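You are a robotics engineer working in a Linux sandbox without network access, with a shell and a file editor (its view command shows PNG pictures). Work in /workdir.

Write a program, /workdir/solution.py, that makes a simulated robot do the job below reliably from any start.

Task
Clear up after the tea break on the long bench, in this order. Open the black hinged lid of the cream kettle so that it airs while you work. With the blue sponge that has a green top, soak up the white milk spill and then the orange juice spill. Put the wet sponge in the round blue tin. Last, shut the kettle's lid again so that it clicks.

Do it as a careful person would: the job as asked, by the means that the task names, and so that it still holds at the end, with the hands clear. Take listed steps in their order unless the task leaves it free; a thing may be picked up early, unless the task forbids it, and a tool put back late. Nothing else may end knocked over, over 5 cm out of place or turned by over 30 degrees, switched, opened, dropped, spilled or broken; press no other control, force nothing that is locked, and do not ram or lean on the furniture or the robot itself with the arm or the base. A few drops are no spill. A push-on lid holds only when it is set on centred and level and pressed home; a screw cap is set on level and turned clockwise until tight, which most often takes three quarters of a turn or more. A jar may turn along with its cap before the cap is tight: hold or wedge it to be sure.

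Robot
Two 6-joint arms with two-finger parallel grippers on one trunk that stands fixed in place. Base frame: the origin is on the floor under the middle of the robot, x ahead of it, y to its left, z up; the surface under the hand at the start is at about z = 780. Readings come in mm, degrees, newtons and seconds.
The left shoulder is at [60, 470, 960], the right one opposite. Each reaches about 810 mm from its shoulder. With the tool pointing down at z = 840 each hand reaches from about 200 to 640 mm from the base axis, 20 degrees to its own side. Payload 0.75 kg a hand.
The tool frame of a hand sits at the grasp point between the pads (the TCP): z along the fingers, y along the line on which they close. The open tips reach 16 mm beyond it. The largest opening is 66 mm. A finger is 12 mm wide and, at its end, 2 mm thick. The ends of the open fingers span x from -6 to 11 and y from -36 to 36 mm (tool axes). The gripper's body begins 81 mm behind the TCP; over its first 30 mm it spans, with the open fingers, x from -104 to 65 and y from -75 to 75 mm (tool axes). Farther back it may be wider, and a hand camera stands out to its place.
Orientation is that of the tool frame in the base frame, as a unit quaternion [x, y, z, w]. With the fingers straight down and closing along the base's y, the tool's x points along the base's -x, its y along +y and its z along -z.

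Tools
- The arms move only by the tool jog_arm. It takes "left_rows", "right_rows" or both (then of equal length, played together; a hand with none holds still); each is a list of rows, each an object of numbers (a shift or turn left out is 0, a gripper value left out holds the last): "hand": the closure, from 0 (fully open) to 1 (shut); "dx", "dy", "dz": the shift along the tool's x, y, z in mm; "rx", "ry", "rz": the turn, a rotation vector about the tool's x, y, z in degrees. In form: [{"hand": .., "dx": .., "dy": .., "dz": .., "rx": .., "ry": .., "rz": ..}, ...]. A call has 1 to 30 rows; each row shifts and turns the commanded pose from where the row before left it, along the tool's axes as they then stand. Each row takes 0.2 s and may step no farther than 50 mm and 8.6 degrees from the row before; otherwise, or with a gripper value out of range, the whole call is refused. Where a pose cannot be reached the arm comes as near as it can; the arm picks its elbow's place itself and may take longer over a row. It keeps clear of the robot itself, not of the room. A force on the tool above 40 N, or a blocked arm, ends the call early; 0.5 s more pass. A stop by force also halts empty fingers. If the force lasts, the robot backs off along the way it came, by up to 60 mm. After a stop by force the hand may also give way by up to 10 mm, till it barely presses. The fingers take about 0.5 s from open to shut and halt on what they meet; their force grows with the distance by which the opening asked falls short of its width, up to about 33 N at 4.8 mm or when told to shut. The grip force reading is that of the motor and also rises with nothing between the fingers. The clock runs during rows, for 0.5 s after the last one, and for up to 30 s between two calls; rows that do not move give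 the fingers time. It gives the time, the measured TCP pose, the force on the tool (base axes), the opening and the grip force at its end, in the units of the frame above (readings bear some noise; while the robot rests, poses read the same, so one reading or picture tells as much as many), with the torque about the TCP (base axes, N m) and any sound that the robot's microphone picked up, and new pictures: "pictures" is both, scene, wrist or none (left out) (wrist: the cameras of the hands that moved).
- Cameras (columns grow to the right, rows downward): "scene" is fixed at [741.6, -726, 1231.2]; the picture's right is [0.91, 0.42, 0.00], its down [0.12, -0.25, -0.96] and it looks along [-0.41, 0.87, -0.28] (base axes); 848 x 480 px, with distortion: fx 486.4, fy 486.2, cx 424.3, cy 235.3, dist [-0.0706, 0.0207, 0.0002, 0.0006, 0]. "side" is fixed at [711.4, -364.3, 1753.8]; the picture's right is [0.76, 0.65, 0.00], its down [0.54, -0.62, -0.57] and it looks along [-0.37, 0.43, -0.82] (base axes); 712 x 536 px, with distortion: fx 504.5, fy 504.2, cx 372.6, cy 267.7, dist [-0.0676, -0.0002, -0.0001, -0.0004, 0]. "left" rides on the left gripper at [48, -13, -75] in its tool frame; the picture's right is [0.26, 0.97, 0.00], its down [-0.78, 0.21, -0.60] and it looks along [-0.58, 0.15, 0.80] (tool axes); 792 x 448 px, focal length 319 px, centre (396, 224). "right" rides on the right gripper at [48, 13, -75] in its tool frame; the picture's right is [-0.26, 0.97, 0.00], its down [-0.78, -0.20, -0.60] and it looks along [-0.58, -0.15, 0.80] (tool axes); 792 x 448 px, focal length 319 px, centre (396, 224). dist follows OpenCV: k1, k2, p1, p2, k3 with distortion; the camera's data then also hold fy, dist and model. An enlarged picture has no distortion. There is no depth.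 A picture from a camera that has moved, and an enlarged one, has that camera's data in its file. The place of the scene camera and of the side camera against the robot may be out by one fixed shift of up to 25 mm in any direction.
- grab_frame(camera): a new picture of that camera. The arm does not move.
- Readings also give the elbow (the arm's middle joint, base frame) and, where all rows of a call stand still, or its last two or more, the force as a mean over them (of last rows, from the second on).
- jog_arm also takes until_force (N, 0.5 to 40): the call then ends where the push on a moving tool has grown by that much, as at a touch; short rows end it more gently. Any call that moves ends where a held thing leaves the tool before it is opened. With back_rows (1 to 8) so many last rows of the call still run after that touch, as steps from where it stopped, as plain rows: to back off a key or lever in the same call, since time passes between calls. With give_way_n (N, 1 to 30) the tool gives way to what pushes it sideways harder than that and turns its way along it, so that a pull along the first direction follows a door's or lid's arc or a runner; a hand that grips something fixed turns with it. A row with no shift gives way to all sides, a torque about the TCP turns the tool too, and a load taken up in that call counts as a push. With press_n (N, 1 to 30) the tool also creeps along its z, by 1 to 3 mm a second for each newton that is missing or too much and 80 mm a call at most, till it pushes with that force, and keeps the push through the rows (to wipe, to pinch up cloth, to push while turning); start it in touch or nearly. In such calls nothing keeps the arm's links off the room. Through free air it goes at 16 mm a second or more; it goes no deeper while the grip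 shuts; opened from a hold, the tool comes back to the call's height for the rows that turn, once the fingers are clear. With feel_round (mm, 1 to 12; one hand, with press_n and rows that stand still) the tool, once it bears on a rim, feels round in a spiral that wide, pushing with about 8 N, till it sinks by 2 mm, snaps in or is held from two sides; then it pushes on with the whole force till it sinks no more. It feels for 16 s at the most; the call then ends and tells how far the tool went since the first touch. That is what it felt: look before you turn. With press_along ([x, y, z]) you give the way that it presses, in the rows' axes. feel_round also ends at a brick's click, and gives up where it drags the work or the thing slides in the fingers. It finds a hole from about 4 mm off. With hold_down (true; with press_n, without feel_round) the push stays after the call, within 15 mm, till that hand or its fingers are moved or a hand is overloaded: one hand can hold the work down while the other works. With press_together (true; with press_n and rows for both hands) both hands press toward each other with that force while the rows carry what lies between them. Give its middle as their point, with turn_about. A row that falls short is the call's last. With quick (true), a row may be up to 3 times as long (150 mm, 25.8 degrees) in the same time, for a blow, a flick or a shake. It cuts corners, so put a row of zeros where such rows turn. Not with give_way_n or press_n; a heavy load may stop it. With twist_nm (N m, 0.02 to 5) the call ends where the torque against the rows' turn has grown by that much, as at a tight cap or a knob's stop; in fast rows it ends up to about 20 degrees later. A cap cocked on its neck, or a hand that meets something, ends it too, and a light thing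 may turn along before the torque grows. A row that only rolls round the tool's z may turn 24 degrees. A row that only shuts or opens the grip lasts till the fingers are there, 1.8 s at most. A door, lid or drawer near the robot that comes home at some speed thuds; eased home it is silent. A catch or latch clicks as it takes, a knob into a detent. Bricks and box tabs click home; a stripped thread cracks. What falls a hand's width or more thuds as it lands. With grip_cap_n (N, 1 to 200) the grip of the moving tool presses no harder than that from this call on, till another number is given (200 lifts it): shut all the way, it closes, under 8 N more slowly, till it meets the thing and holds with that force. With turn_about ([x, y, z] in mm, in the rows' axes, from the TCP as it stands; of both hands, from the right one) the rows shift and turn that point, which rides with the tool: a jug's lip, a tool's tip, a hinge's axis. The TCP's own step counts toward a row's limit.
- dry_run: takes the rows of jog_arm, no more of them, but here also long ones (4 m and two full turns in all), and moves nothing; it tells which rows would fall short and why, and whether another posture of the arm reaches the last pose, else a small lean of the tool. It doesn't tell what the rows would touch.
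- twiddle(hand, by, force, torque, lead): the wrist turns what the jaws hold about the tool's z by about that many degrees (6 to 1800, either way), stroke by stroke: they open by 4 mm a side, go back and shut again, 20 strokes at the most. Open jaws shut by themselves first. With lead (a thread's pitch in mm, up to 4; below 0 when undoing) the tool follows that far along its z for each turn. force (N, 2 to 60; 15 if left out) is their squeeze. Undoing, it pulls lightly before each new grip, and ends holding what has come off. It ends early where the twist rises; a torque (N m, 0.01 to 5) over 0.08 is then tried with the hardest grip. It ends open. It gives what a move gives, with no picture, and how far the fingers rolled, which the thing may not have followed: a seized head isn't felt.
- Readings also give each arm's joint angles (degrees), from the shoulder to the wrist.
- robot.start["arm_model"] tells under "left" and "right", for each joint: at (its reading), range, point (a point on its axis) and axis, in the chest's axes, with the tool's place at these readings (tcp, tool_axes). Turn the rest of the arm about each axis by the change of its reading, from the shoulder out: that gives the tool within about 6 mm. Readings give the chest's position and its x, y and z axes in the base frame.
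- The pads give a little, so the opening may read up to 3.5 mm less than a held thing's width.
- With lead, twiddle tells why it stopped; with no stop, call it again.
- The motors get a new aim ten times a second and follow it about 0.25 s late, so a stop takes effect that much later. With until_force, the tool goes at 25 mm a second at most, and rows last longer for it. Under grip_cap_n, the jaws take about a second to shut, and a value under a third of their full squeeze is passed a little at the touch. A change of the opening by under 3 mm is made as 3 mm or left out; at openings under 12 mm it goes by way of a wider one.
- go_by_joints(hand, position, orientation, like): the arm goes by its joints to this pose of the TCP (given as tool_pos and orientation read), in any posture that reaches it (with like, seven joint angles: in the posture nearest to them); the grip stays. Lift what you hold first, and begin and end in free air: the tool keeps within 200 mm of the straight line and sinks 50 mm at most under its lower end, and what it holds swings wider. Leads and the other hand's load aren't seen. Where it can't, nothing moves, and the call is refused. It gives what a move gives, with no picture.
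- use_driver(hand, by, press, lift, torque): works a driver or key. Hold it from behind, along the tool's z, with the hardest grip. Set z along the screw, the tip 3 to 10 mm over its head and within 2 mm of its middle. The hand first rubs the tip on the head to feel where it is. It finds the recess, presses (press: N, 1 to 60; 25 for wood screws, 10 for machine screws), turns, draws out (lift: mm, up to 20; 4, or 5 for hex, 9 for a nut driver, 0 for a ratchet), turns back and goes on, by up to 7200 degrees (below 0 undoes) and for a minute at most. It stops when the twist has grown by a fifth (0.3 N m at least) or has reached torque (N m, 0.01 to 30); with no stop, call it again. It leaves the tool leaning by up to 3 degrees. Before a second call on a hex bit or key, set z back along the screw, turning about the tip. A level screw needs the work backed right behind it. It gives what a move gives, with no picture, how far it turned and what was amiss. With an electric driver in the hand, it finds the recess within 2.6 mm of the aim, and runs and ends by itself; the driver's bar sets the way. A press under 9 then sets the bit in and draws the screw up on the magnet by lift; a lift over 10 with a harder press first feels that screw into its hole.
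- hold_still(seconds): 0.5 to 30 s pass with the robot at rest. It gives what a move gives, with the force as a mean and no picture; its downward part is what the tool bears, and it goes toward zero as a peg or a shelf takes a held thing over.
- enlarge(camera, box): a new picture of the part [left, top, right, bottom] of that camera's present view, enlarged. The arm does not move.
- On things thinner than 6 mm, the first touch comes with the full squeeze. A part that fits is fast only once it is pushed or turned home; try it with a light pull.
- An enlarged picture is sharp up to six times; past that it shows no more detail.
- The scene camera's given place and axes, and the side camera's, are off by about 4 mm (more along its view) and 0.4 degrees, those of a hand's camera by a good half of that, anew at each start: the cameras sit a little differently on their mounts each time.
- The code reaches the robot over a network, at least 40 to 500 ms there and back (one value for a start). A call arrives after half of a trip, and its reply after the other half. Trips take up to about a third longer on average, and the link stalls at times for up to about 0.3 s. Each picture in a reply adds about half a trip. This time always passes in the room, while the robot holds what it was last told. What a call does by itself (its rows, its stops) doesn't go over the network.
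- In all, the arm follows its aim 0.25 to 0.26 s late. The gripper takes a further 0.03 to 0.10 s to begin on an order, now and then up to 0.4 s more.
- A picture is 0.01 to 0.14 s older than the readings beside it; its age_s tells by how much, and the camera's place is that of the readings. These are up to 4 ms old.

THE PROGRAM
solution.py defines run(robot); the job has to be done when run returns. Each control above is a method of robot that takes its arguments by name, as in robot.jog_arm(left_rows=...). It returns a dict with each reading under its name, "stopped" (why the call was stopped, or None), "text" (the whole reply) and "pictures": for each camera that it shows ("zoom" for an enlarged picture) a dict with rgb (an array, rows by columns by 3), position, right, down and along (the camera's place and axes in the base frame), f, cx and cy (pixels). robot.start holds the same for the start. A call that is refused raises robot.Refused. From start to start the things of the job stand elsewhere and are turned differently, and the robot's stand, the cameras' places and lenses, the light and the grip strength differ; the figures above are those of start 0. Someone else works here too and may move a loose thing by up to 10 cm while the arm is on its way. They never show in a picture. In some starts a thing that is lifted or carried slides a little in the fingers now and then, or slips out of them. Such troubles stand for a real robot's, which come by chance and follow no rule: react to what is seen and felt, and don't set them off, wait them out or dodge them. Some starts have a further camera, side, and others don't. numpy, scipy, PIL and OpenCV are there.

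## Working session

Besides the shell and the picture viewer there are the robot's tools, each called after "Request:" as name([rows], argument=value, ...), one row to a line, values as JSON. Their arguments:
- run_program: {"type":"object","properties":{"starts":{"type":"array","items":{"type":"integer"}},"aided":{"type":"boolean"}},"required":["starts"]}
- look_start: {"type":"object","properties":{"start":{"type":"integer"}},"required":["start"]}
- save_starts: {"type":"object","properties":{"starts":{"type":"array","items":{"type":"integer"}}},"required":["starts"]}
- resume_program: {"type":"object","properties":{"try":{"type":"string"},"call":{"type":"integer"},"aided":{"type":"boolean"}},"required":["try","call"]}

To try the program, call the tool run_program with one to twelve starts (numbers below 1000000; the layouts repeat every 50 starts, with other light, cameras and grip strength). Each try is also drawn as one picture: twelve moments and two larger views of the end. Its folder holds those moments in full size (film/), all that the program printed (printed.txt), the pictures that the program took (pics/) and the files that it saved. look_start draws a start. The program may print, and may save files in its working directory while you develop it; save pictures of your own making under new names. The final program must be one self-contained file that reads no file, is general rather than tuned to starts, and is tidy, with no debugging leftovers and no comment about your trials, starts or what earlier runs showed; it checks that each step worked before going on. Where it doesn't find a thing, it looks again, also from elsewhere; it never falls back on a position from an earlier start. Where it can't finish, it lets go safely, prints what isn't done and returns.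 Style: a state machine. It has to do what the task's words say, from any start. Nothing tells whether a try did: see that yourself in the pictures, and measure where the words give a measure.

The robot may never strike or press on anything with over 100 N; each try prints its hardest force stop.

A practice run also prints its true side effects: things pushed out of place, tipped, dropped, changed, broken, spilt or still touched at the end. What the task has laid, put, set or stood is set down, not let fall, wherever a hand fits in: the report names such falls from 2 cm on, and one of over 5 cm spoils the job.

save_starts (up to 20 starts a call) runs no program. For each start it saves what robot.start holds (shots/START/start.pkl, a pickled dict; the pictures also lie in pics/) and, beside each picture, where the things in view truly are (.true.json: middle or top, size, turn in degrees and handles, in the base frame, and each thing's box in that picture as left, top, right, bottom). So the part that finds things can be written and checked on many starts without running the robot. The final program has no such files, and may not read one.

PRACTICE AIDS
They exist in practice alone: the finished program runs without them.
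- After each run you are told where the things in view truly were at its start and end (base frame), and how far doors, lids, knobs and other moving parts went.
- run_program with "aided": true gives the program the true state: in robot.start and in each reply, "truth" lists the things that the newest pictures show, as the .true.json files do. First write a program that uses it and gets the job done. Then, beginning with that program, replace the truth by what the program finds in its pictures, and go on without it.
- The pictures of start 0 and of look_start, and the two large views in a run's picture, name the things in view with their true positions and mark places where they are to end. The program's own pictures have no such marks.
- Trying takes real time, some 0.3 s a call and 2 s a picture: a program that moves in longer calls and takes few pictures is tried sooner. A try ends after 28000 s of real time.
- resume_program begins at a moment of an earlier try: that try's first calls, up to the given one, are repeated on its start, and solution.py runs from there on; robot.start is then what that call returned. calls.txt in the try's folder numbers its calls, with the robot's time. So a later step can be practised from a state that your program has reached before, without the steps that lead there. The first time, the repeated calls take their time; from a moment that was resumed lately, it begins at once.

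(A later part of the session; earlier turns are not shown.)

Request:
run_program(starts=[46,42,96,92])

```text
start 46: the program ran to its end; ended at 339 s after 120 calls; force stops 1, the hardest at 40 N; side effects: none; picture: runs/051_start46/film.png
truly, at the start (base frame, mm): kettle lid middle [380.0, -204.0, 979.0], turned to -0.0 degrees (shut 0.0, open 82.0); sponge middle [455.0, 298.0, 796.0]; biscuit tin middle [618.0, -27.0, 822.0], turned -110.0 degrees; kettle middle [380.0, -232.0, 878.0], turned -90.0 degrees; kettle switch middle [283.0, -256.0, 802.0], turned to -0.0 degrees (shut 0.0, open 14.0); yellow pot middle [400.0, -390.0, 830.0], turned 180.0 degrees
truly, at the end (base frame, mm): kettle lid middle [381.0, -204.0, 979.0], turned to -0.0 degrees (shut 0.0, open 82.0); sponge middle [619.0, -22.0, 800.0]; biscuit tin middle [615.0, -26.0, 822.0], turned -108.0 degrees; yellow pot middle [400.0, -390.0, 830.0], turned 180.0 degrees; kettle middle [381.0, -232.0, 878.0], turned -89.0 degrees; old television middle [673.0, 690.0, 1272.0], turned -90.0 degrees; kettle switch middle [285.0, -258.0, 802.0], turned to 0.0 degrees (shut 0.0, open 14.0)
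truly, parts that move: kettle lid turns from 0 (shut) to 82 (open) degrees: -0 at the start, -0 to 82 on the way, -0 at the end; kettle switch turns from 0 (shut) to 14 (open) degrees: -0 at the start, -0 to -0 on the way, 0 at the end
All done.

start 42: the program ran to its end; ended at 380 s after 131 calls; force stops 0; side effects: sponge was let fall 4 cm into its place; picture: runs/051_start42/film.png
truly, at the start (base frame, mm): kettle lid middle [380.0, -254.0, 979.0], turned to -0.0 degrees (shut 0.0, open 82.0); sponge middle [376.0, 291.0, 796.0]; biscuit tin middle [647.0, -64.0, 822.0], turned 51.0 degrees; kettle middle [380.0, -282.0, 878.0], turned -90.0 degrees; kettle switch middle [283.0, -306.0, 802.0], turned to -0.0 degrees (shut 0.0, open 14.0); yellow pot middle [400.0, -440.0, 830.0], turned 180.0 degrees
truly, at the end (base frame, mm): kettle lid middle [382.0, -257.0, 979.0], turned to -0.0 degrees (shut 0.0, open 82.0); sponge middle [626.0, -87.0, 800.0]; biscuit tin middle [641.0, -71.0, 822.0], turned 54.0 degrees; yellow pot middle [400.0, -440.0, 830.0], turned 180.0 degrees; kettle middle [383.0, -285.0, 878.0], turned -87.0 degrees; old television middle [673.0, 640.0, 1272.0], turned -90.0 degrees; kettle switch middle [288.0, -315.0, 802.0], turned to 0.0 degrees (shut 0.0, open 14.0)
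truly, parts that move: kettle lid turns from 0 (shut) to 82 (open) degrees: -0 at the start, -0 to 82 on the way, -0 at the end; kettle switch turns from 0 (shut) to 14 (open) degrees: -0 at the start, -0 to -0 on the way, 0 at the end
All done.

start 96: the program ran to its end; ended at 351 s after 126 calls; force stops 7, the hardest at 40 N; side effects: sponge was let fall 4 cm into its place; picture: runs/051_start96/film.png
truly, at the start (base frame, mm): kettle lid middle [380.0, -204.0, 979.0], turned to -0.0 degrees (shut 0.0, open 82.0); sponge middle [455.0, 298.0, 796.0]; biscuit tin middle [618.0, -27.0, 822.0], turned -110.0 degrees; kettle middle [380.0, -232.0, 878.0], turned -90.0 degrees; kettle switch middle [283.0, -256.0, 802.0], turned to -0.0 degrees (shut 0.0, open 14.0); yellow pot middle [400.0, -390.0, 830.0], turned 180.0 degrees
truly, at the end (base frame, mm): kettle lid middle [381.0, -203.0, 979.0], turned to -0.0 degrees (shut 0.0, open 82.0); sponge middle [621.0, -34.0, 800.0]; biscuit tin middle [614.0, -26.0, 822.0], turned -110.0 degrees; yellow pot middle [400.0, -390.0, 830.0], turned 180.0 degrees; kettle middle [381.0, -231.0, 878.0], turned -89.0 degrees; old television middle [673.0, 690.0, 1272.0], turned -90.0 degrees; kettle switch middle [285.0, -256.0, 802.0], turned to 0.0 degrees (shut 0.0, open 14.0)
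truly, parts that move: kettle lid turns from 0 (shut) to 82 (open) degrees: -0 at the start, -0 to 82 on the way, -0 at the end; kettle switch turns from 0 (shut) to 14 (open) degrees: -0 at the start, -0 to -0 on the way, 0 at the end
All done.

start 92: the program ran to its end; ended at 476 s after 162 calls; force stops 0; side effects: sponge was let fall 4 cm into its place; picture: runs/051_start92/film.png
truly, at the start (base frame, mm): kettle lid middle [381.0, -253.0, 979.0], turned to -0.0 degrees (shut 0.0, open 82.0); sponge middle [376.0, 291.0, 796.0]; biscuit tin middle [647.0, -64.0, 822.0], turned 52.0 degrees; kettle middle [380.0, -281.0, 878.0], turned -90.0 degrees; kettle switch middle [283.0, -305.0, 802.0], turned to -0.0 degrees (shut 0.0, open 14.0); yellow pot middle [400.0, -440.0, 830.0], turned -180.0 degrees
truly, at the end (base frame, mm): kettle lid middle [381.0, -256.0, 979.0], turned to -0.0 degrees (shut 0.0, open 82.0); sponge middle [621.0, -93.0, 800.0]; biscuit tin middle [642.0, -72.0, 822.0], turned 55.0 degrees; yellow pot middle [400.0, -440.0, 830.0], turned -180.0 degrees; kettle middle [382.0, -284.0, 878.0], turned -88.0 degrees; old television middle [672.0, 640.0, 1272.0], turned -90.0 degrees; kettle switch middle [286.0, -311.0, 802.0], turned to 0.0 degrees (shut 0.0, open 14.0)
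truly, parts that move: kettle lid turns from 0 (shut) to 82 (open) degrees: -0 at the start, -0 to 82 on the way, -0 at the end; kettle switch turns from 0 (shut) to 14 (open) degrees: -0 at the start, -0 to -0 on the way, 0 at the end
put_away: the hand does not get down into the tin
put_away: the hand does not get down into the tin
All done.
```

```bash
cd /workdir; python - <<'E'
import cv2,numpy as np
ims=[]
for n in ('040_left','044_right','080_right','089_right'):
    im=cv2.imread(f'runs/050_start46/pics/{n}.png'); cv2.putText(im,n,(6,22),0,.8,(0,0,255),2); ims.append(im)
cv2.imwrite('v/a.png',np.vstack([np.hstack(ims[:2]),np.hstack(ims[2:])]))
E
for s in 46 96 42 92; do echo $s; grep -E " pick | wipe |wiped|residue| tin \[| low |TROUBLE" runs/051_start$s/notes.txt | cut -c1-190; done
```

```text
46
[36] 94s pick left -35 180.49 1 12.29 
[48] 125s wipe milk [369.8 8.3 780 ] 83.87 36.67 
[52] 148s wiped 46.40 -1.40  
[56] 159s residue 6 0 45.80  
[57] 160s wipe milk [369.3 8.5 780 ] 83.84 36.67 
[60] 179s wiped 46.40 -4.60  
[63] 186s residue 0 0 46.00  
[64] 188s wipe juice [475.4 164.5 780 ] -156.33 37.00 
[68] 210s wiped 46.40 -0.98  
[72] 220s residue 0 0 46.00  
[73] 221s tin [606.1 -26.8 780 ] 14.23 [-40.7 64.3 36.7 -9.3 35.9 -165.9] 
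[83] 252s low 14.34 [605.1 -27.5 780 ] miss [-0.8 0.5 -2 ] aim [0.9 -2.9 45.5]  
96
[34] 85s pick left -35 180.68 1 2.88 
[42] 120s pick left -20 178.70 1 40.00 
[46] 139s pick left 0 178.89 1 40.00 
[60] 169s wipe milk [371.5 40.1 780 ] 15.92 37.83 
[63] 189s wiped 50.20 -3.59  
[66] 197s residue 0 0 50.20  
[67] 198s wipe juice [473.4 192.1 780 ] -33.91 39.00 
[70] 216s wiped 50.20 -2.18  
[74] 225s residue 0 0 50.20  
[75] 226s tin [602.6 -20 780 ] 11.80 [-43.7 64.5 33.5 6.7 44.1 167.3] 
[84] 260s low 11.80 [601.5 -21.8 780 ] miss [1.9 -0.9 6.5] aim [-3.5 0.1 56.8]  
42
[34] 80s pick left -20 136.00 1 28.30 
[37] 96s pick left 15 317.91 -1 27.91 
[51] 133s wipe milk [356.8 -10.9 780 ] -58.32 39.00 
[54] 152s wiped 48.90 0.61  
[58] 162s residue 0 0 48.90  
[59] 164s wipe juice [470.9 134.2 780 ] -49.26 38.83 
[62] 180s wiped 48.90 -2.20  
[66] 189s residue 0 0 48.90  
[69] 219s low  
[79] 236s pick right 30 61.77 1 39.86 
[89] 270s tin [644.2 -61.5 780 ] 6.00 [44.8 65.1 30.2 -34.5 65.3 59.7] 
[96] 298s low 6.23 [645.6 -62.5 780 ] miss [1 0.4 -0.5] aim [-34.5 -13.4 55 ]  
92
[37] 84s pick left -20 136.08 1 27.73 
[40] 101s pick left 15 318.58 -1 26.19 
[51] 138s wipe milk [359.7 -8.3 780 ] -57.93 39.00 
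[54] 157s wiped 49.80 0.32  
[58] 166s residue 0 0 49.80  
[59] 168s wipe juice [473.5 136.5 780 ] -48.89 38.83 
[62] 183s wiped 49.80 -3.34  
[66] 192s residue 0 0 49.80  
[67] 193s tin [642.5 -63.6 780 ] 0.03 [-42 58.8 47.6 -20.3 26.7 -124.8] 
[75] 226s low 0.13 [640.6 -65.9 780 ] miss [1.3 -7.7 32.2] aim [-58.8 9.4 94.5]  
[76] 229s TROUBLE put_away the hand does not get down into the tin  
[82] 254s low  
[92] 272s pick right -20 222.20 -1 40.00 
[96] 294s pick right 30 402.34 1 39.68 
[106] 332s tin [639.7 -66.3 780 ] 5.68 [45.4 62.6 36.1 -38.9 64 65.8] 
[114] 361s low 6.26 [640.2 -65.9 780 ] miss [1.3 1 6.4] aim [-31.6 -19.1 62.2]  
[115] 364s TROUBLE put_away the hand does not get down into the tin  
[117] 366s tin [640.2 -65.9 780 ] 6.26 [45.4 65.4 30.3 -37.9 68.5 64.2] 
[125] 391s low 6.26 [641.8 -68 780 ] miss [1.1 1.4 5.1] aim [-31.8 -18.7 60.9]  
```

```bash
cd /workdir; ls; wc -l src/*; ls runs | tail -30
```

```text
__pycache__
an1.py
an2.py
an3.py
an4.py
an5.py
an6.py
armview.py
build.sh
cab.pkl
dat.py
dev
devlib.py
ed.py
exp
gm.py
kcal.py
kd.py
kfits.pkl
lagdat.py
lags.pkl
lib.py
lib0.py
lid.pkl
m13.pkl
mk.sh
mont.py
n.sh
p1.py
p2.py
p3.py
p4.py
p5.py
p6.py
p7.py
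p70.py
p71.py
p72.py
p73.py
p74.py
p75.py
p76.py
p8.py
p9.py
pics
pr.sh
replay.py
rows.pkl
runs
shots
sight.pkl
smoke.py
sol_036.py
sol_038.py
sol_039.py
sol_040.py
sol_042.py
sol_043.py
sol_044.py
sol_045.py
sol_046.py
sol_047.py
sol_048.py
sol_049.py
sol_051.py
sol_dbg.py
sol_final1.py
sol_final2.py
solution.py
spillrows.pkl
src
src_018
src_035
start0
summ.py
survey.pkl
sv.py
t1.py
t10.py
t11.py
t12.py
t13.py
t14.py
t15.py
t16.py
t17.py
t18.py
t19.py
t2.py
t20.py
t21.py
t22.py
t23.py
t24.py
t25.py
t26.py
t27.py
t28.py
t29.py
t3.py
t30.py
t31.py
t32.py
t33.py
t34.py
t35.py
t36.py
t37.py
t38.py
t39.py
t4.py
t40.py
t41.py
t42.py
t43.py
t44.py
t45.py
t46.py
t47.py
t48.py
t49.py
t5.py
t50.py
t51.py
t52.py
t53.py
t54.py
t55.py
t56.py
t57.py
t58.py
t59.py
t6.py
t60.py
t61.py
t62.py
t63.py
t64.py
t65.py
t7.py
t70.py
t71.py
t72.py
t73.py
t74.py
t75.py
t76.py
t8.py
t9.py
tmp_sol.py
v
   85 src/a_head.py
   84 src/b_kin.py
  131 src/c_view.py
  193 src/d_fit.py
  103 src/e_kettle.py
   58 src/f_sponge.py
  104 src/g_tin.py
  147 src/h_room.py
  151 src/i_arm.py
  107 src/j_grasp.py
  684 src/m_job.py
 1847 total
048_start1028
048_start1055
048_start1073
048_start1105
049_start1007
049_start1009
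049_start1016
049_start1023
049_start1029
049_start1055
049_start1057
049_start1059
049_start1066
049_start1079
049_start1123
049_start1155
050_start40
050_start41
050_start42
050_start43
050_start44
050_start45
050_start46
050_start47
050_start48
050_start49
051_start42
051_start46
051_start92
051_start96
```

View /workdir/v/a.png

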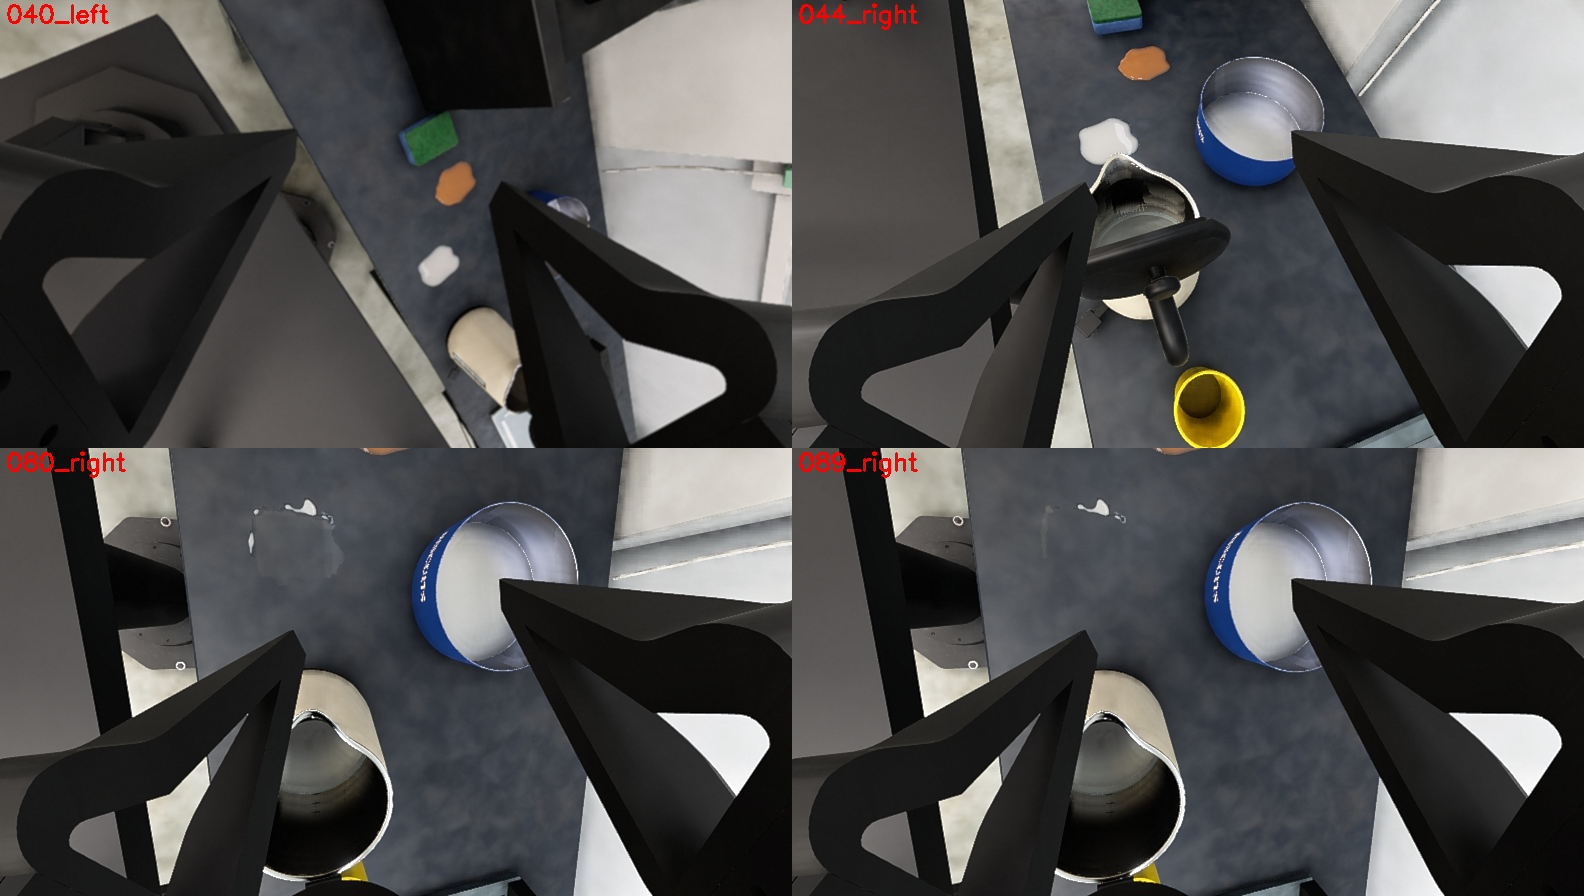

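```bash
cd /workdir; cat src/g_tin.py; cat src/j_grasp.py
```

```text
# ---------------------------------------------------------------- the tin

class Tin:
    """Axis at the origin; as it is round, every heading is the same."""
    PERIOD, SHEEN = 1e-3, 0.0
    RADIUS, HEIGHT, FLOOR = 97.5, 85.0, 4.0

    @staticmethod
    def posed(points, moving, angle):
        return points

    @classmethod
    def edges(cls, fit):
        rim = ring(cls.RADIUS, cls.HEIGHT, 90)
        points, normals = fit.outline(rings([(cls.RADIUS, 1), (cls.RADIUS, cls.HEIGHT)], 120), 4.0)
        wall = points[:, 2] < cls.HEIGHT - 8
        return joined([(rim, fit.curve(rim, rim * [0.01, 0.01, 0]), np.zeros(3), False),
                       (points[wall], normals[wall], BLUE_EDGE, False)])

    @classmethod
    def balls(cls, place):
        centres = np.vstack([rings([(70, 25), (70, 60)], 16), rings([(30, 60)], 5)])
        return place + centres, np.full(len(centres), 33.0)

    @classmethod
    def search(cls, view):
        """The best fit anywhere on the bench: a blue wall round an inside that is not blue."""
        wall = np.vstack([arc(cls.RADIUS, z, 55, 7) for z in (15, 45, 72)])
        around = np.vstack([arc(cls.RADIUS + 14, 0, 80, 9), ring(cls.RADIUS - 14, cls.HEIGHT, 14)])
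        places = bench_grid(6.0)
        scores = view.likeness(places, [(wall, view.blue), (around, ~view.blue)])
        return best_fit(view, cls, np.vstack([scattered([*places[i], 0, 0, 0, 0], 5) for i in peaks(places, scores, 60, 2)]))

    @classmethod
    def holds_sponge(cls, fit):
        """Whether the sponge's colours show through the tin's mouth."""
        x, y = np.meshgrid(*[np.arange(-cls.RADIUS, cls.RADIUS, 2.0)] * 2)
        mouth = np.stack([x, y, np.full(x.shape, cls.HEIGHT)], -1)[np.hypot(x, y) < cls.RADIUS - 12]
        view, uv = fit.view, fit.pixels(mouth)
        red, _, blue = view.at(view.rgb + 8, uv).T
        coloured = view.at(view.green, uv) | (blue / red > 1.45 * np.median(blue / red))
        return (coloured & view.shows(uv)).sum() > 120


# ---------------------------------------------------------------- spills and the cabinet

def spills_in(view, name):
    """Patches of this liquid's colour that have even, bare bench round them: their points, and whether all of them shows."""
    red, _, blue = np.moveaxis(view.rgb, -1, 0)
    white = (red < 1.2 * blue) & (blue < 1.3 * red)
    colours = [view.orange] if name == "juice" else [white & (view.grey > times * view.gloom) for times in (2, 3)]
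    for colour in colours:
        for patch in blobs(cv2.morphologyEx((colour & ~view.hidden).astype(np.uint8), cv2.MORPH_OPEN, np.ones((3, 3))), 150):
            points = view.on_level(patch, BENCH)
            middle, sides, _ = cv2.minAreaRect(points[:, :2].astype(np.float32))
            if not (on_bench(np.array(middle)) and 20 < min(sides) and max(sides) < 150):
                continue
            hull = points[cv2.convexHull(points[:, :2].astype(np.float32), returnPoints=False)[:, 0]]
            outward = unit(hull - [*middle, BENCH])
            whole = view.shows(view.pixels(hull + 5 * outward)).all()
            around = view.pixels(hull + 14 * outward)
            around = around[view.shows(around)]
            if len(around) < 3 or whole and min(sides) < max(35, max(sides) / 2.2):
                continue
            dim, light = np.percentile(view.at(view.grey, around), [10, 90])
            if light < 1.6 * dim and (name == "juice" or np.median(view.at(view.grey, patch)) > 1.5 * light):
                yield points, whole


def liquid_left(view, name, spill):
    """Points in and round a wiped spill where the liquid still shows."""
    x, y = np.meshgrid(*[np.arange(-120, 121, 2.0)] * 2)
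    cells = np.stack([x, y, 0 * x], -1).reshape(-1, 3) + spill.mean(0)
    hull = cv2.convexHull(spill[:, :2].astype(np.float32))
    outside = -np.array([cv2.pointPolygonTest(hull, cell, True) for cell in cells[:, :2].tolist()])
    uv = view.pixels(cells)
    shown, grey = view.shows(uv), view.at(view.grey, uv)
    if shown[outside < 8].mean() < 0.98:
        raise Trouble(f"the place of the {name} is not in view")
    wet = view.at(view.orange, uv) if name == "juice" else grey > 1.55 * np.median(grey[shown & (outside < 45)])
    return cells[shown & wet & (outside < 22)]


def cabinet_corner(view):
    """Where the foot of the black cabinet's front meets its near end; None unless the view shows both edges."""
    x, y = np.meshgrid(np.arange(view.eye()[0] + 30, 700, 5.0), np.arange(-50, 750, 5.0))
    corners = np.c_[x.ravel(), y.ravel(), np.full(x.size, BENCH)]
    tone = np.where(view.hidden | view.bright | view.green | view.blue | view.orange, np.nan, np.log(view.grey + 6))

    def darkening(along, outward, inward):
        line = corners[:, None] + np.outer(np.arange(8, 130, 12), along)
        drops = np.hstack([view.at(tone, view.pixels(line + by * outward)) - view.at(tone, view.pixels(line + by * inward))
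                           for by in (3, 8)])
        return np.nansum(np.clip(drops, -0.7, 0.7), 1) / np.maximum(np.isfinite(drops).sum(1), 12)

    edges = []
    for heading in (-7, 0, 7):
        ahead, left, _ = turn(z=heading).T
        edges.append([darkening(left, -ahead, UP), np.maximum(darkening(UP, -left, left), darkening(ahead, -left, UP))])
    edges = np.hstack(edges)
    best = (edges.min(0) + 0.3 * edges.sum(0)).argmax()
    return corners[best % len(corners)] if edges[:, best].min() > 0.32 else None


# ---------------------------------------------------------------- ways to hold the sponge

class Grasp:
    """A hold across the sponge's width, with the hand leaning along its length."""
    TILTS = (0, 15, 30, 40, -20, -35)
    # The fingers open barely wider than the sponge and catch in its seam unless it has this far to slide out of them.
    FALL, LONGEST_FALL = 19.0, 42.0
    # Let go at a steeper slope than this, the sponge may stay standing on its end.
    STEEPEST = 42.0
    # The way in: the hand's roll, and how far the first fingertip stands aside of, above and back from its place.
    WAY_IN = (0, 0, 8, 57), (22, 8, 5, 26), (22, 8, 5, 0), (22, -7, 5, 0), (5, -14, 13, 0), (0, -16, 0, 0)
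    WAY_IN_ON_EDGE = (0, 0, 40, 57), (0, 0, 40, 26), (0, 0, 40, 0), (0, 0, 0, 0)

    def __init__(self, side, shape, tilt):
        self.side, self.shape, self.tilt = side, shape, tilt
        length, width, height = shape.size
        self.axes, self.tip = tool_axes(0, tilt), (11 + abs(tilt) / 12) * UP
        self.position = self.tip - self.axes @ FINGERTIP
        self.corners = (shape.body[::3] - self.position) @ self.axes
        self.middle = (UP * height / 2 - self.position) @ self.axes
        centres = np.array([(x, y, z) for x in np.linspace(16 - length / 2, length / 2 - 16, 3)
                            for y in {16 - width / 2, width / 2 - 16} for z in {16, height - 16}])
        self.tin_values = np.zeros((0, 6))
        self.load = (np.c_[(centres - self.position) @ self.axes, np.full(len(centres), 17.0)],)

    def holds(self, gap):
        """Whether this opening is that of the squeezed sponge; it is smaller when the sponge has rolled or is gone."""
        return 0.85 * self.shape.size[1] - 16 < gap < self.shape.size[1] - 2

    def tool(self, places, headings):
        """Tool poses that stand the sponge at these places, turned to these headings."""
        spin = hinge(2, headings)
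        return places + spin @ self.position, spin @ self.axes

    def approach(self, finger):
        """Tool poses in the sponge's frame. Where the opening is barely wider than the sponge, one finger goes down
        beside it and pushes it along, so that the other one comes down clear of it."""
        pad, poses = np.array([0.0, finger * OPENING / 2, 0.0]), []
        for roll, aside, above, back in self.WAY_IN_ON_EDGE if self.shape is ON_EDGE else self.WAY_IN:
            axes = turn(x=-finger * roll) @ self.axes
            poses.append((self.tip + pad + [0, finger * aside, above] - axes @ (FINGERTIP + pad + back * UP), axes))
        return poses

    def pick_ease(self, room, places, headings, finger):
        spin = hinge(2, headings)
        return np.min([room.ease(self.side, joints_for(self.side, places + spin @ position, spin @ axes))
                       for position, axes in self.approach(finger)], 0)

    def hold_ease(self, room, places, headings):
        return room.ease(self.side, joints_for(self.side, *self.tool(places, headings)), OPENING, self.load)

    def wipe_plan(self, room, points, margin=12.0):
        """The ease of wiping over these points, with the sponge's places and its heading."""
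        outward = bearing(points.mean(0) - SHOULDERS[self.side])
        half = self.shape.size[:2] / 2 - 7
        best = -np.inf, None, None
        for swing in range(-180, 180, 10):
            spin = turn(z=outward + swing)
            local = (points @ spin)[:, :2]
            middle = (local.min(0) + local.max(0)) / 2
            reach = np.maximum(np.ptp(local, axis=0) / 2 + margin - half, [0, 12])
            lanes = np.linspace(-reach[0], reach[0], 1 + int(np.ceil(reach[0] / half[0])))
            places = np.array([(middle[0] + lane, middle[1] + end * (-1) ** i * reach[1], BENCH)
                               for i, lane in enumerate(lanes) for end in (-1, 1)]) @ spin.T
            ease = self.hold_ease(room, places, outward + swing).min() - abs(swing) / 60
            if ease > best[0]:
                best = ease, places, outward + swing
        return best

    def tin_plan(self, room, afresh=True):
        """The ease of laying the sponge in the tin, the joints for that and their turn per millimetre of lift.
        The search goes on from the last plan, and with `afresh` also tries other ways in."""
        floor, rim = BENCH + Tin.FLOOR, BENCH + Tin.HEIGHT
        reach = (room.tin - SHOULDERS[self.side])[:2]
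        rise = HOIST * np.degrees(1 / np.linalg.norm(reach))
        if np.linalg.norm(reach) > 830:
            return -MARGIN, None, rise

        def rated(values):
            x, y, fall, lean, sway, roll = values.T
            axes = turn(z=bearing(reach)) @ hinge(0, sway) @ hinge(1, -lean) @ hinge(2, roll) @ DOWN
            middle = room.tin + np.c_[x, y, Tin.FLOOR + self.shape.size[2] / 2 + fall]
            joints = joints_for(self.side, middle - axes @ self.middle, axes)
            way = joints[:, None] + np.outer([0, 39, 78], rise)
            corners = placed(self.corners, *pose_of(self.side, way))
            inside = Tin.RADIUS - np.linalg.norm((corners - room.tin)[..., :2], axis=-1) + np.maximum(corners[..., 2] - rim, 0)
            centres, radii = arm_balls(self.side, way, OPENING)
            out, height = np.linalg.norm((centres - room.tin)[..., :2], axis=-1), centres[..., 2]
            wall = np.minimum(np.hypot(out - Tin.RADIUS, np.maximum(height - rim, 0)), height - floor) - radii
            clear = room.clearance(self.side, way[:, :2], ignore=("arm", "bench", "sponge", "tin"))
            slope = np.degrees(np.arcsin(np.abs(axes[:, 2] @ self.axes[0])))
            eases = USABLE + np.array([2 * (clear.min(1) - 14), 4 * joint_room(joints), self.STEEPEST - slope,
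                                       1.2 * (inside.min((1, 2)) - 9), 2 * (wall.min((1, 2)) - 2),
                                       11 - np.abs(fall - self.FALL), 1.5 * (corners[:, 0, :, 2].min(1) - floor - 6)])
            return np.minimum(eases, MARGIN).mean(0) / 4 + eases.min(0), eases.min(0), joints

        spread = np.array([18.0, 18.0, 6.0, 18.0, 25.0, 30.0])
        values = [0, 0, 24, 22, 0, 0] + RANDOM.normal(size=(3000 * afresh, 6)) * spread * [1, 1, 1, 1, 1, 5]
        values = np.vstack([values, self.tin_values])
        for scale in (0.6, 0.5, 0.4, 0.3, 0.2) * afresh + (0.12, 0.1, 0.08, 0.05):
            leaders = values[np.argsort(-rated(values)[0])[:30]]
            values = np.vstack([leaders, leaders[np.arange(480) % len(leaders)] + RANDOM.normal(size=(480, 6)) * spread * scale])
        merit, ease, joints = rated(values)
        self.tin_values = values[merit.argmax()]
        return ease[merit.argmax()], joints[merit.argmax()], rise
```

```bash
cd /workdir; sed -n 1,360p src/m_job.py
```

```text
# ---------------------------------------------------------------- the job

LID_OPEN, LID_AJAR = 82.0, 3.0
LID_UP = (LID_OPEN - 9, LID_OPEN)
PARKED = np.array([0.0, -20.0, 85.0, 0.0, 115.0, 0.0])
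SEARCH_SPOTS = np.array([(x, y, BENCH) for y in (50, 200, -100, 350, -250, -400, 480) for x in (430, 310, 600)], float)
CHORES = {"open": "open the kettle's lid", "milk": "soak up the milk", "juice": "soak up the juice",
          "tin": "put the sponge in the tin", "shut": "shut the kettle's lid"}


class Job:
    """A state machine: each state is a method that checks its own result and returns the next state."""

    def __init__(self, robot):
        self.robot = robot
        self.arms = {side: Arm(robot, side) for side in SIDES}
        self.room, self.calibration = Room(self.arms), Calibration(self.arms)
        self.first_views = []
        for side in ("right", "left"):
            self.arms[side].camera.calibrate(robot.start["pictures"][side]["rgb"])
            self.first_views.append(View(self.arms[side], robot.start["pictures"][side]["rgb"]))
        self.todo = list(CHORES)
        self.visits = Counter()
        self.bench_views, self.spills, self.glimpses, self.surveyed = [], {}, [], False
        self.corner = self.sponge = self.grasp = self.lid_arm = self.engaged = None

    def run(self):
        allowed = {self.choose_step: 120, self.recover: 30, self.find_kettle: 14, self.pry_catch: 6, self.raise_lid: 7,
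                   self.survey: 3, self.find_sponge: 16, self.pick_sponge: 20, self.drag_sponge: 4, self.hand_over: 8,
                   self.wipe: 14, self.put_away: 9, self.lower_lid: 5, self.press_lid: 5}
        state = self.choose_step
        while self.todo and self.visits[state] < allowed[state] and max(arm.bumps for arm in self.arms.values()) < 5:
            self.visits[state] += 1
            state = self.attempt(state) or self.recover
        self.finish()

    def attempt(self, action, *arguments):
        try:
            return action(*arguments)
        except (Trouble, self.robot.Refused, np.linalg.LinAlgError) as trouble:
            print(f"{action.__name__}: {trouble}")
            self.note("TROUBLE", action.__name__, trouble, self.truth("sponge"))
            return None

    def choose_step(self):
        chore = self.todo[0]
        if chore in ("open", "shut"):
            return self.find_kettle
        if not self.surveyed:
            return self.survey
        self.room.keep_dry = [self.spills[later].mean(0) for later in self.todo[1:] if later in self.spills]
        if not self.holding():
            return self.pick_sponge if self.sponge else self.find_sponge
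        if not self.grasp.holds(self.arms[self.grasp.side].gap):
            return self.hand_over
        ease = self.chore_ease(self.grasp, chore)
        if ease < USABLE and self.worth_changing(ease, self.ranked_grasps(self.grasp.shape)[0][0]):
            return self.hand_over
        return self.put_away if chore == "tin" else self.wipe

    def done(self, chore):
        self.todo.remove(chore)
        return self.choose_step

    def finish(self):
        self.attempt(self.recover)
        if self.grasp is not None:
            self.attempt(self.hand_over)
        for arm in self.arms.values():
            self.attempt(self.park, arm)
        print("Not done: " + "; ".join(CHORES[chore] for chore in self.todo) if self.todo else "All done.")

    def recover(self):
        """Come away from whatever a hand was working on."""
        self.holding()
        arm, self.engaged = self.engaged, None
        if arm is not None:
            if arm.gap > 5 and not arm.load:
                arm.grip(arm.gap + 20)
            arm.back_off(30)
            way = arm.intended + np.outer(np.arange(3, 15), HOIST)
            arm.follow([way[(self.room.clearance(arm.side, way, arm.gap, arm.load) > USABLE).argmax()]], 15)
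        return self.choose_step

    # ------------------------------------------------------------ getting about

    def travel(self, arm, goal):
        """Take the arm to these joints, first parking the other one if it is in the way."""
        if np.abs(goal - arm.joints).max() < 0.5:
            return
        if joint_room(goal) < -4:
            raise Trouble(f"the {arm.side} arm does not reach that far")
        arm.regain_aim()
        self.make_way(arm, goal)
        path = self.room.route(arm.side, arm.intended, goal, arm.gap, arm.load)
        if path is None:
            raise Trouble(f"the {arm.side} arm has no clear way")
        arm.follow(path, 30.0 if arm.load else 42.0)

    def travel_to(self, arm, position, axes):
        self.travel(arm, joints_for(arm.side, position, axes))

    def make_way(self, arm, joints):
        other = self.room.other(arm.side)
        centres, radii = arm_balls(arm.side, joints, OPENING, arm.load)
        if not other.load and (ball_gaps(centres, *other.balls()) - radii).min() < MARGIN:
            self.park(other)

    def park(self, arm):
        self.travel(arm, PARKED)

    def look_at(self, arm, points, **wishes):
        other = self.room.other(arm.side)
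        if not other.load and np.linalg.norm(other.position - points.mean(0)) < 300:
            self.park(other)
        self.travel(arm, self.room.vantage(arm, points, **wishes))
        if arm.gap < OPENING - 1:
            arm.grip(OPENING)
        return arm.look()

    def views_round(self, place, outline, count, ignore, arm=None):
        """Views of a thing's last place and then, each from a new standpoint, of the spots nearest to it."""
        spots = sorted(SEARCH_SPOTS, key=lambda spot: np.linalg.norm(spot - place))[:count]
        for i, spot in enumerate([place, place, *spots]):
            yield self.look_at(arm or self.nearer_arm(spot), spot + rings(outline, 10), ignore=ignore, elsewhere=i > 0)

    def unscreened(self, view, ignore=()):
        return view.behind(*self.room.screens(view.arm.side, ignore))

    def sighted(self, name, fit):
        """Calibrate the arms on a fit, and bring the places of the things into line with that."""
        self.calibration.add(name, fit)
        places = self.calibration.standing()
        if "kettle" in places:
            self.room.kettle = np.r_[places["kettle"], 0, 0, fit.angle if name == "kettle" else self.room.kettle[6]]
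        if "tin" in places:
            self.room.tin = places["tin"][:3]
        if self.corner is not None:
            view, pixel = self.corner
            view.refresh()
            self.room.cabinet = view.on_level(pixel, BENCH)

    def nearer_arm(self, point):
        return self.arms["left" if point[1] > 120 else "right"]

    # ------------------------------------------------------------ the kettle

    def kettle_pose(self, position, axes):
        spin = turn(z=self.room.kettle[3])
        return self.room.kettle[:3] + spin @ position, spin @ axes

    def first_in_reach(self, choices, pose):
        """The first choice whose pose leaves the arm room enough, else the one that leaves it the most."""
        return max(choices, key=lambda c: min(5, joint_room(joints_for(self.lid_arm.side, *self.kettle_pose(*pose(c))))))

    def kettle_in(self, view, angles, anywhere=True):
        """The kettle in this view, sought where it was and then everywhere."""
        view, known = self.unscreened(view, ("kettle", "tin")), self.room.kettle
        believed = 0 if known is None else known[6]
        fit = None if known is None else Kettle.near(view, [*known[:4], 0, 0], angles, believed)
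        if anywhere and (fit is None or fit.match < 0.58):
            fit = Kettle.near(view, Kettle.search(view, angles).state[:6], angles, believed)
        if fit.match < 0.58 or fit.count < 110:
            return None
        self.sighted("kettle", fit)
        return fit

    def see_kettle(self, arm, angles):
        fit = self.kettle_in(arm.look(), angles)
        if fit is None:
            raise Trouble("the kettle is not where it was")
        return fit

    def line_up(self, arm, pose, angles, tolerance):
        """Look and correct until the tool stands at this pose in the kettle's frame."""
        fit = self.see_kettle(arm, angles)
        if np.linalg.norm(fit.reading(*pose)[0] - arm.position) > 65:
            raise Trouble("the kettle has been moved")
        for _ in range(4):
            arm.settle(*fit.reading(*pose), 1.5)
            fit = self.see_kettle(arm, angles)
            if np.linalg.norm(fit.reading(*pose)[0] - arm.position) < tolerance:
                break
        return fit

    def kettle_sightings(self):
        while self.first_views:
            yield self.kettle_in(self.first_views.pop(0), [0])
        place = SEARCH_SPOTS[0] if self.room.kettle is None else self.room.kettle[:3]
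        for view in self.views_round(place, [(95, 0), (75, 230)], 14, ("kettle",), self.lid_arm):
            yield self.kettle_in(view, [0, *LID_UP])

    def find_kettle(self):
        """Locate the kettle and go on from the state that its lid is in."""
        fit = next(filter(None, self.kettle_sightings()), None)
        self.first_views.clear()
        if fit is None:
            raise Trouble("the kettle is nowhere in sight")
        self.lid_arm = self.nearer_arm(fit.origin)
        if self.todo[0] == "shut":
            return self.lower_lid if fit.angle > 45 else self.press_lid
        return self.raise_lid if fit.angle > 45 else self.pry_catch

    def pry_catch(self):
        """The catch is stronger than the kettle is heavy, so it is levered open from the spout, not pulled."""
        arm = self.lid_arm
        stance = self.first_in_reach(product((-90, 90), (8, 14, 20, 26)), lambda stance: Kettle.spout_pose(stance, 30, 9))
        self.note("stance", stance)
        self.travel_to(arm, *self.kettle_pose(*Kettle.spout_pose(stance, 70)))
        arm.grip(0, grip_cap_n=200)
        self.engaged = arm
        fit = self.line_up(arm, Kettle.spout_pose(stance, 32), [0], 3.5)
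        arm.through([fit.reading(*Kettle.spout_pose(stance, -2))], 8, touching=True)
        self.calibration.moved("kettle")
        seated = best_fit(arm.look(), Kettle, scattered(fit.state, 16, 0.6))
        self.note("tip", seated.fingertip())
        short = seated.fingertip()[2] - Kettle.SPOUT_FLOOR[2]
        if short > 5:
            raise Trouble("the fingertips did not get into the spout")
        depth = 2 if short < 1 else 5
        if depth > 2:
            arm.through([fit.reading(*Kettle.spout_pose(stance, -depth))], 8, touching=True)
        arm.grip(16)
        for lever in range(3, 28, 3):
            arm.through([fit.reading(*Kettle.spout_pose(stance, -depth, lever))], 8, touching=True)
            if arm.gap > 1.5 + 3 * min(self.visits[self.pry_catch], 4):
                break
        self.note("levered", lever, arm.gap)
        arm.grip(0, 2)
        arm.through([fit.reading(*Kettle.spout_pose(stance, 22, lever))], 12, touching=True)
        drawn = best_fit(arm.look(), Kettle, np.vstack([scattered([*fit.state[:6], angle], 8) for angle in (2, 10)]), 4.0)
        self.note("drawn", drawn.fingertip(), drawn.angle, drawn.match)
        hooked = drawn.fingertip()[0] < Kettle.LID_FRONT + 6
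        if hooked:
            self.unhook(drawn)
        else:
            arm.back_off(8, 28)
        self.engaged = None
        return self.find_kettle if hooked else self.raise_lid

    def unhook(self, fit):
        """A fingertip that has caught in the lid's edge takes the lid up with it, and comes free once that stands upright."""
        tip = Kettle.posed(fit.fingertip(), True, -fit.angle)[0]
        axes = turn(z=-fit.heading) @ turn(*fit.error) @ fit.view.axes
        way = [Kettle.posed(tip, True, angle)[0] for angle in np.linspace(fit.angle, LID_OPEN + 3, 18)]
        way.append(way[-1] + 45 * UP)
        self.lid_arm.through([fit.reading(point - axes @ FINGERTIP, axes) for point in way], 9, touching=True)
        self.room.kettle[6] = LID_OPEN

    def take_knob(self):
        arm, angles = self.lid_arm, LID_UP if self.room.kettle[6] > 45 else [LID_AJAR]
        self.travel_to(arm, *self.kettle_pose(*Kettle.knob_pose(angles[-1], 70)))
        arm.grip(OPENING)
        self.engaged = arm
        fit = self.line_up(arm, Kettle.knob_pose(angles[-1], 30), angles, 5.0)
        arm.settle(*fit.reading(*Kettle.knob_pose(max(fit.angle, LID_AJAR))), 1.5, 10)
        self.calibration.moved("kettle")
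        arm.grip(0, 2, grip_cap_n=15)
        self.note("knob", arm.gap, fit.angle)
        if not 15 < arm.gap < 28:
            raise Trouble("the fingers missed the knob")
        return fit

    def swing(self, fit, start, end):
        angles = np.linspace(start, end, int(abs(end - start) / 5) + 2)
        self.lid_arm.through([fit.reading(*Kettle.knob_pose(angle)) for angle in angles[1:]], 12, touching=True)

    def leave_knob(self, angle):
        self.lid_arm.grip(45)
        self.lid_arm.back_off(45)
        self.engaged = None
        self.room.kettle[6] = angle

    def catch_holds(self, fit, ajar):
        """Whether swinging the knob this far lifts the whole kettle rather than its lid."""
        self.swing(fit, fit.angle, ajar)
        view = self.lid_arm.look()
        free, caught = (best_fit(view, Kettle, scattered([*fit.origin + lift * UP, *fit.state[3:6], angle], 14)).match
                        for lift, angle in ((0, ajar), (15, 0)))
        self.note("trial", free, caught)
        return caught > free

    def raise_lid(self):
        fit, ajar, tries = self.take_knob(), 16.0, min(self.visits[self.raise_lid], 4)
        if fit.angle < ajar and self.catch_holds(fit, ajar):
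            self.swing(fit, ajar, 0)
            self.leave_knob(0)
            print("raise_lid: the catch still holds")
            return self.pry_catch
        self.swing(fit, max(fit.angle, ajar), LID_OPEN + 2 * tries)
        self.note("swung")
        self.leave_knob(LID_OPEN)
        if self.see_kettle(self.lid_arm, [LID_AJAR, *LID_UP]).angle < LID_OPEN - 1 - 3 * tries:
            print("raise_lid: the lid does not stand fully open")
            return self.raise_lid
        return self.done("open")

    def lower_lid(self):
        fit = self.take_knob()
        self.lid_arm.sounds.clear()
        self.swing(fit, fit.angle, LID_AJAR)
        self.note("lowered")
        self.leave_knob(LID_AJAR)
        return self.press_lid

    def press_lid(self):
        def over_knob(height, facing):
            axes = tool_axes(facing)
            return Kettle.KNOB + (5 + height) * UP - axes @ FINGERTIP, axes

        arm = self.lid_arm
        facing = self.first_in_reach((180, 135, 225, 90, 270), lambda facing: over_knob(25, facing))
        self.travel_to(arm, *self.kettle_pose(*over_knob(45, facing)))
        self.engaged = arm
        fit = self.line_up(arm, over_knob(25, facing), [LID_AJAR], 4.0)
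        arm.grip(0, grip_cap_n=200)
        for depth in range(0, 34 if self.visits[self.press_lid] == 1 else 46, 3):
            if arm.heard("click"):
                break
            arm.through([fit.reading(*over_knob(-depth, facing))], 8, touching=True)
        self.note("pressed", depth)
        arm.through([fit.reading(*over_knob(60, facing))], 15)
        self.engaged = None
        self.calibration.moved("kettle")
        if not arm.heard("click"):
            raise Trouble("the lid did not click")
        return self.done("shut")

    # ------------------------------------------------------------ the things on the bench

    def tin_in(self, view):
        fit = Tin.search(self.unscreened(view, ("tin",)))
        self.note("tinfit", fit.state[:6], fit.match, fit.count)
        if fit.match < 0.6 or fit.count < 70:
            return None
        self.sighted("tin", fit)
        return fit

    def sponge_in(self, view, shapes=(UPRIGHT,)):
        view = self.unscreened(view)
        for group in shapes[:1], shapes[1:]:
            fits = [fit for shape in group for fit in shape.search(view) if fit.match > 0.52 and fit.count > 50]
            if fits:
                self.sponge = max(fits, key=lambda fit: fit.match)
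                if self.sponge.shape is UPRIGHT:
                    self.sighted("sponge", self.sponge)
                self.room.sponge = self.sponge.origin
                return self.sponge
        return None

    def take_stock(self, view):
        """Note all that this view shows."""
        if np.linalg.norm(view.eye() - self.room.kettle[:3]) < 600:
            self.kettle_in(view, [self.room.kettle[6]], anywhere=False)
        self.tin_in(view)
        self.sponge_in(view)
        self.bench_views.append(self.unscreened(view))
        sightings = []
```

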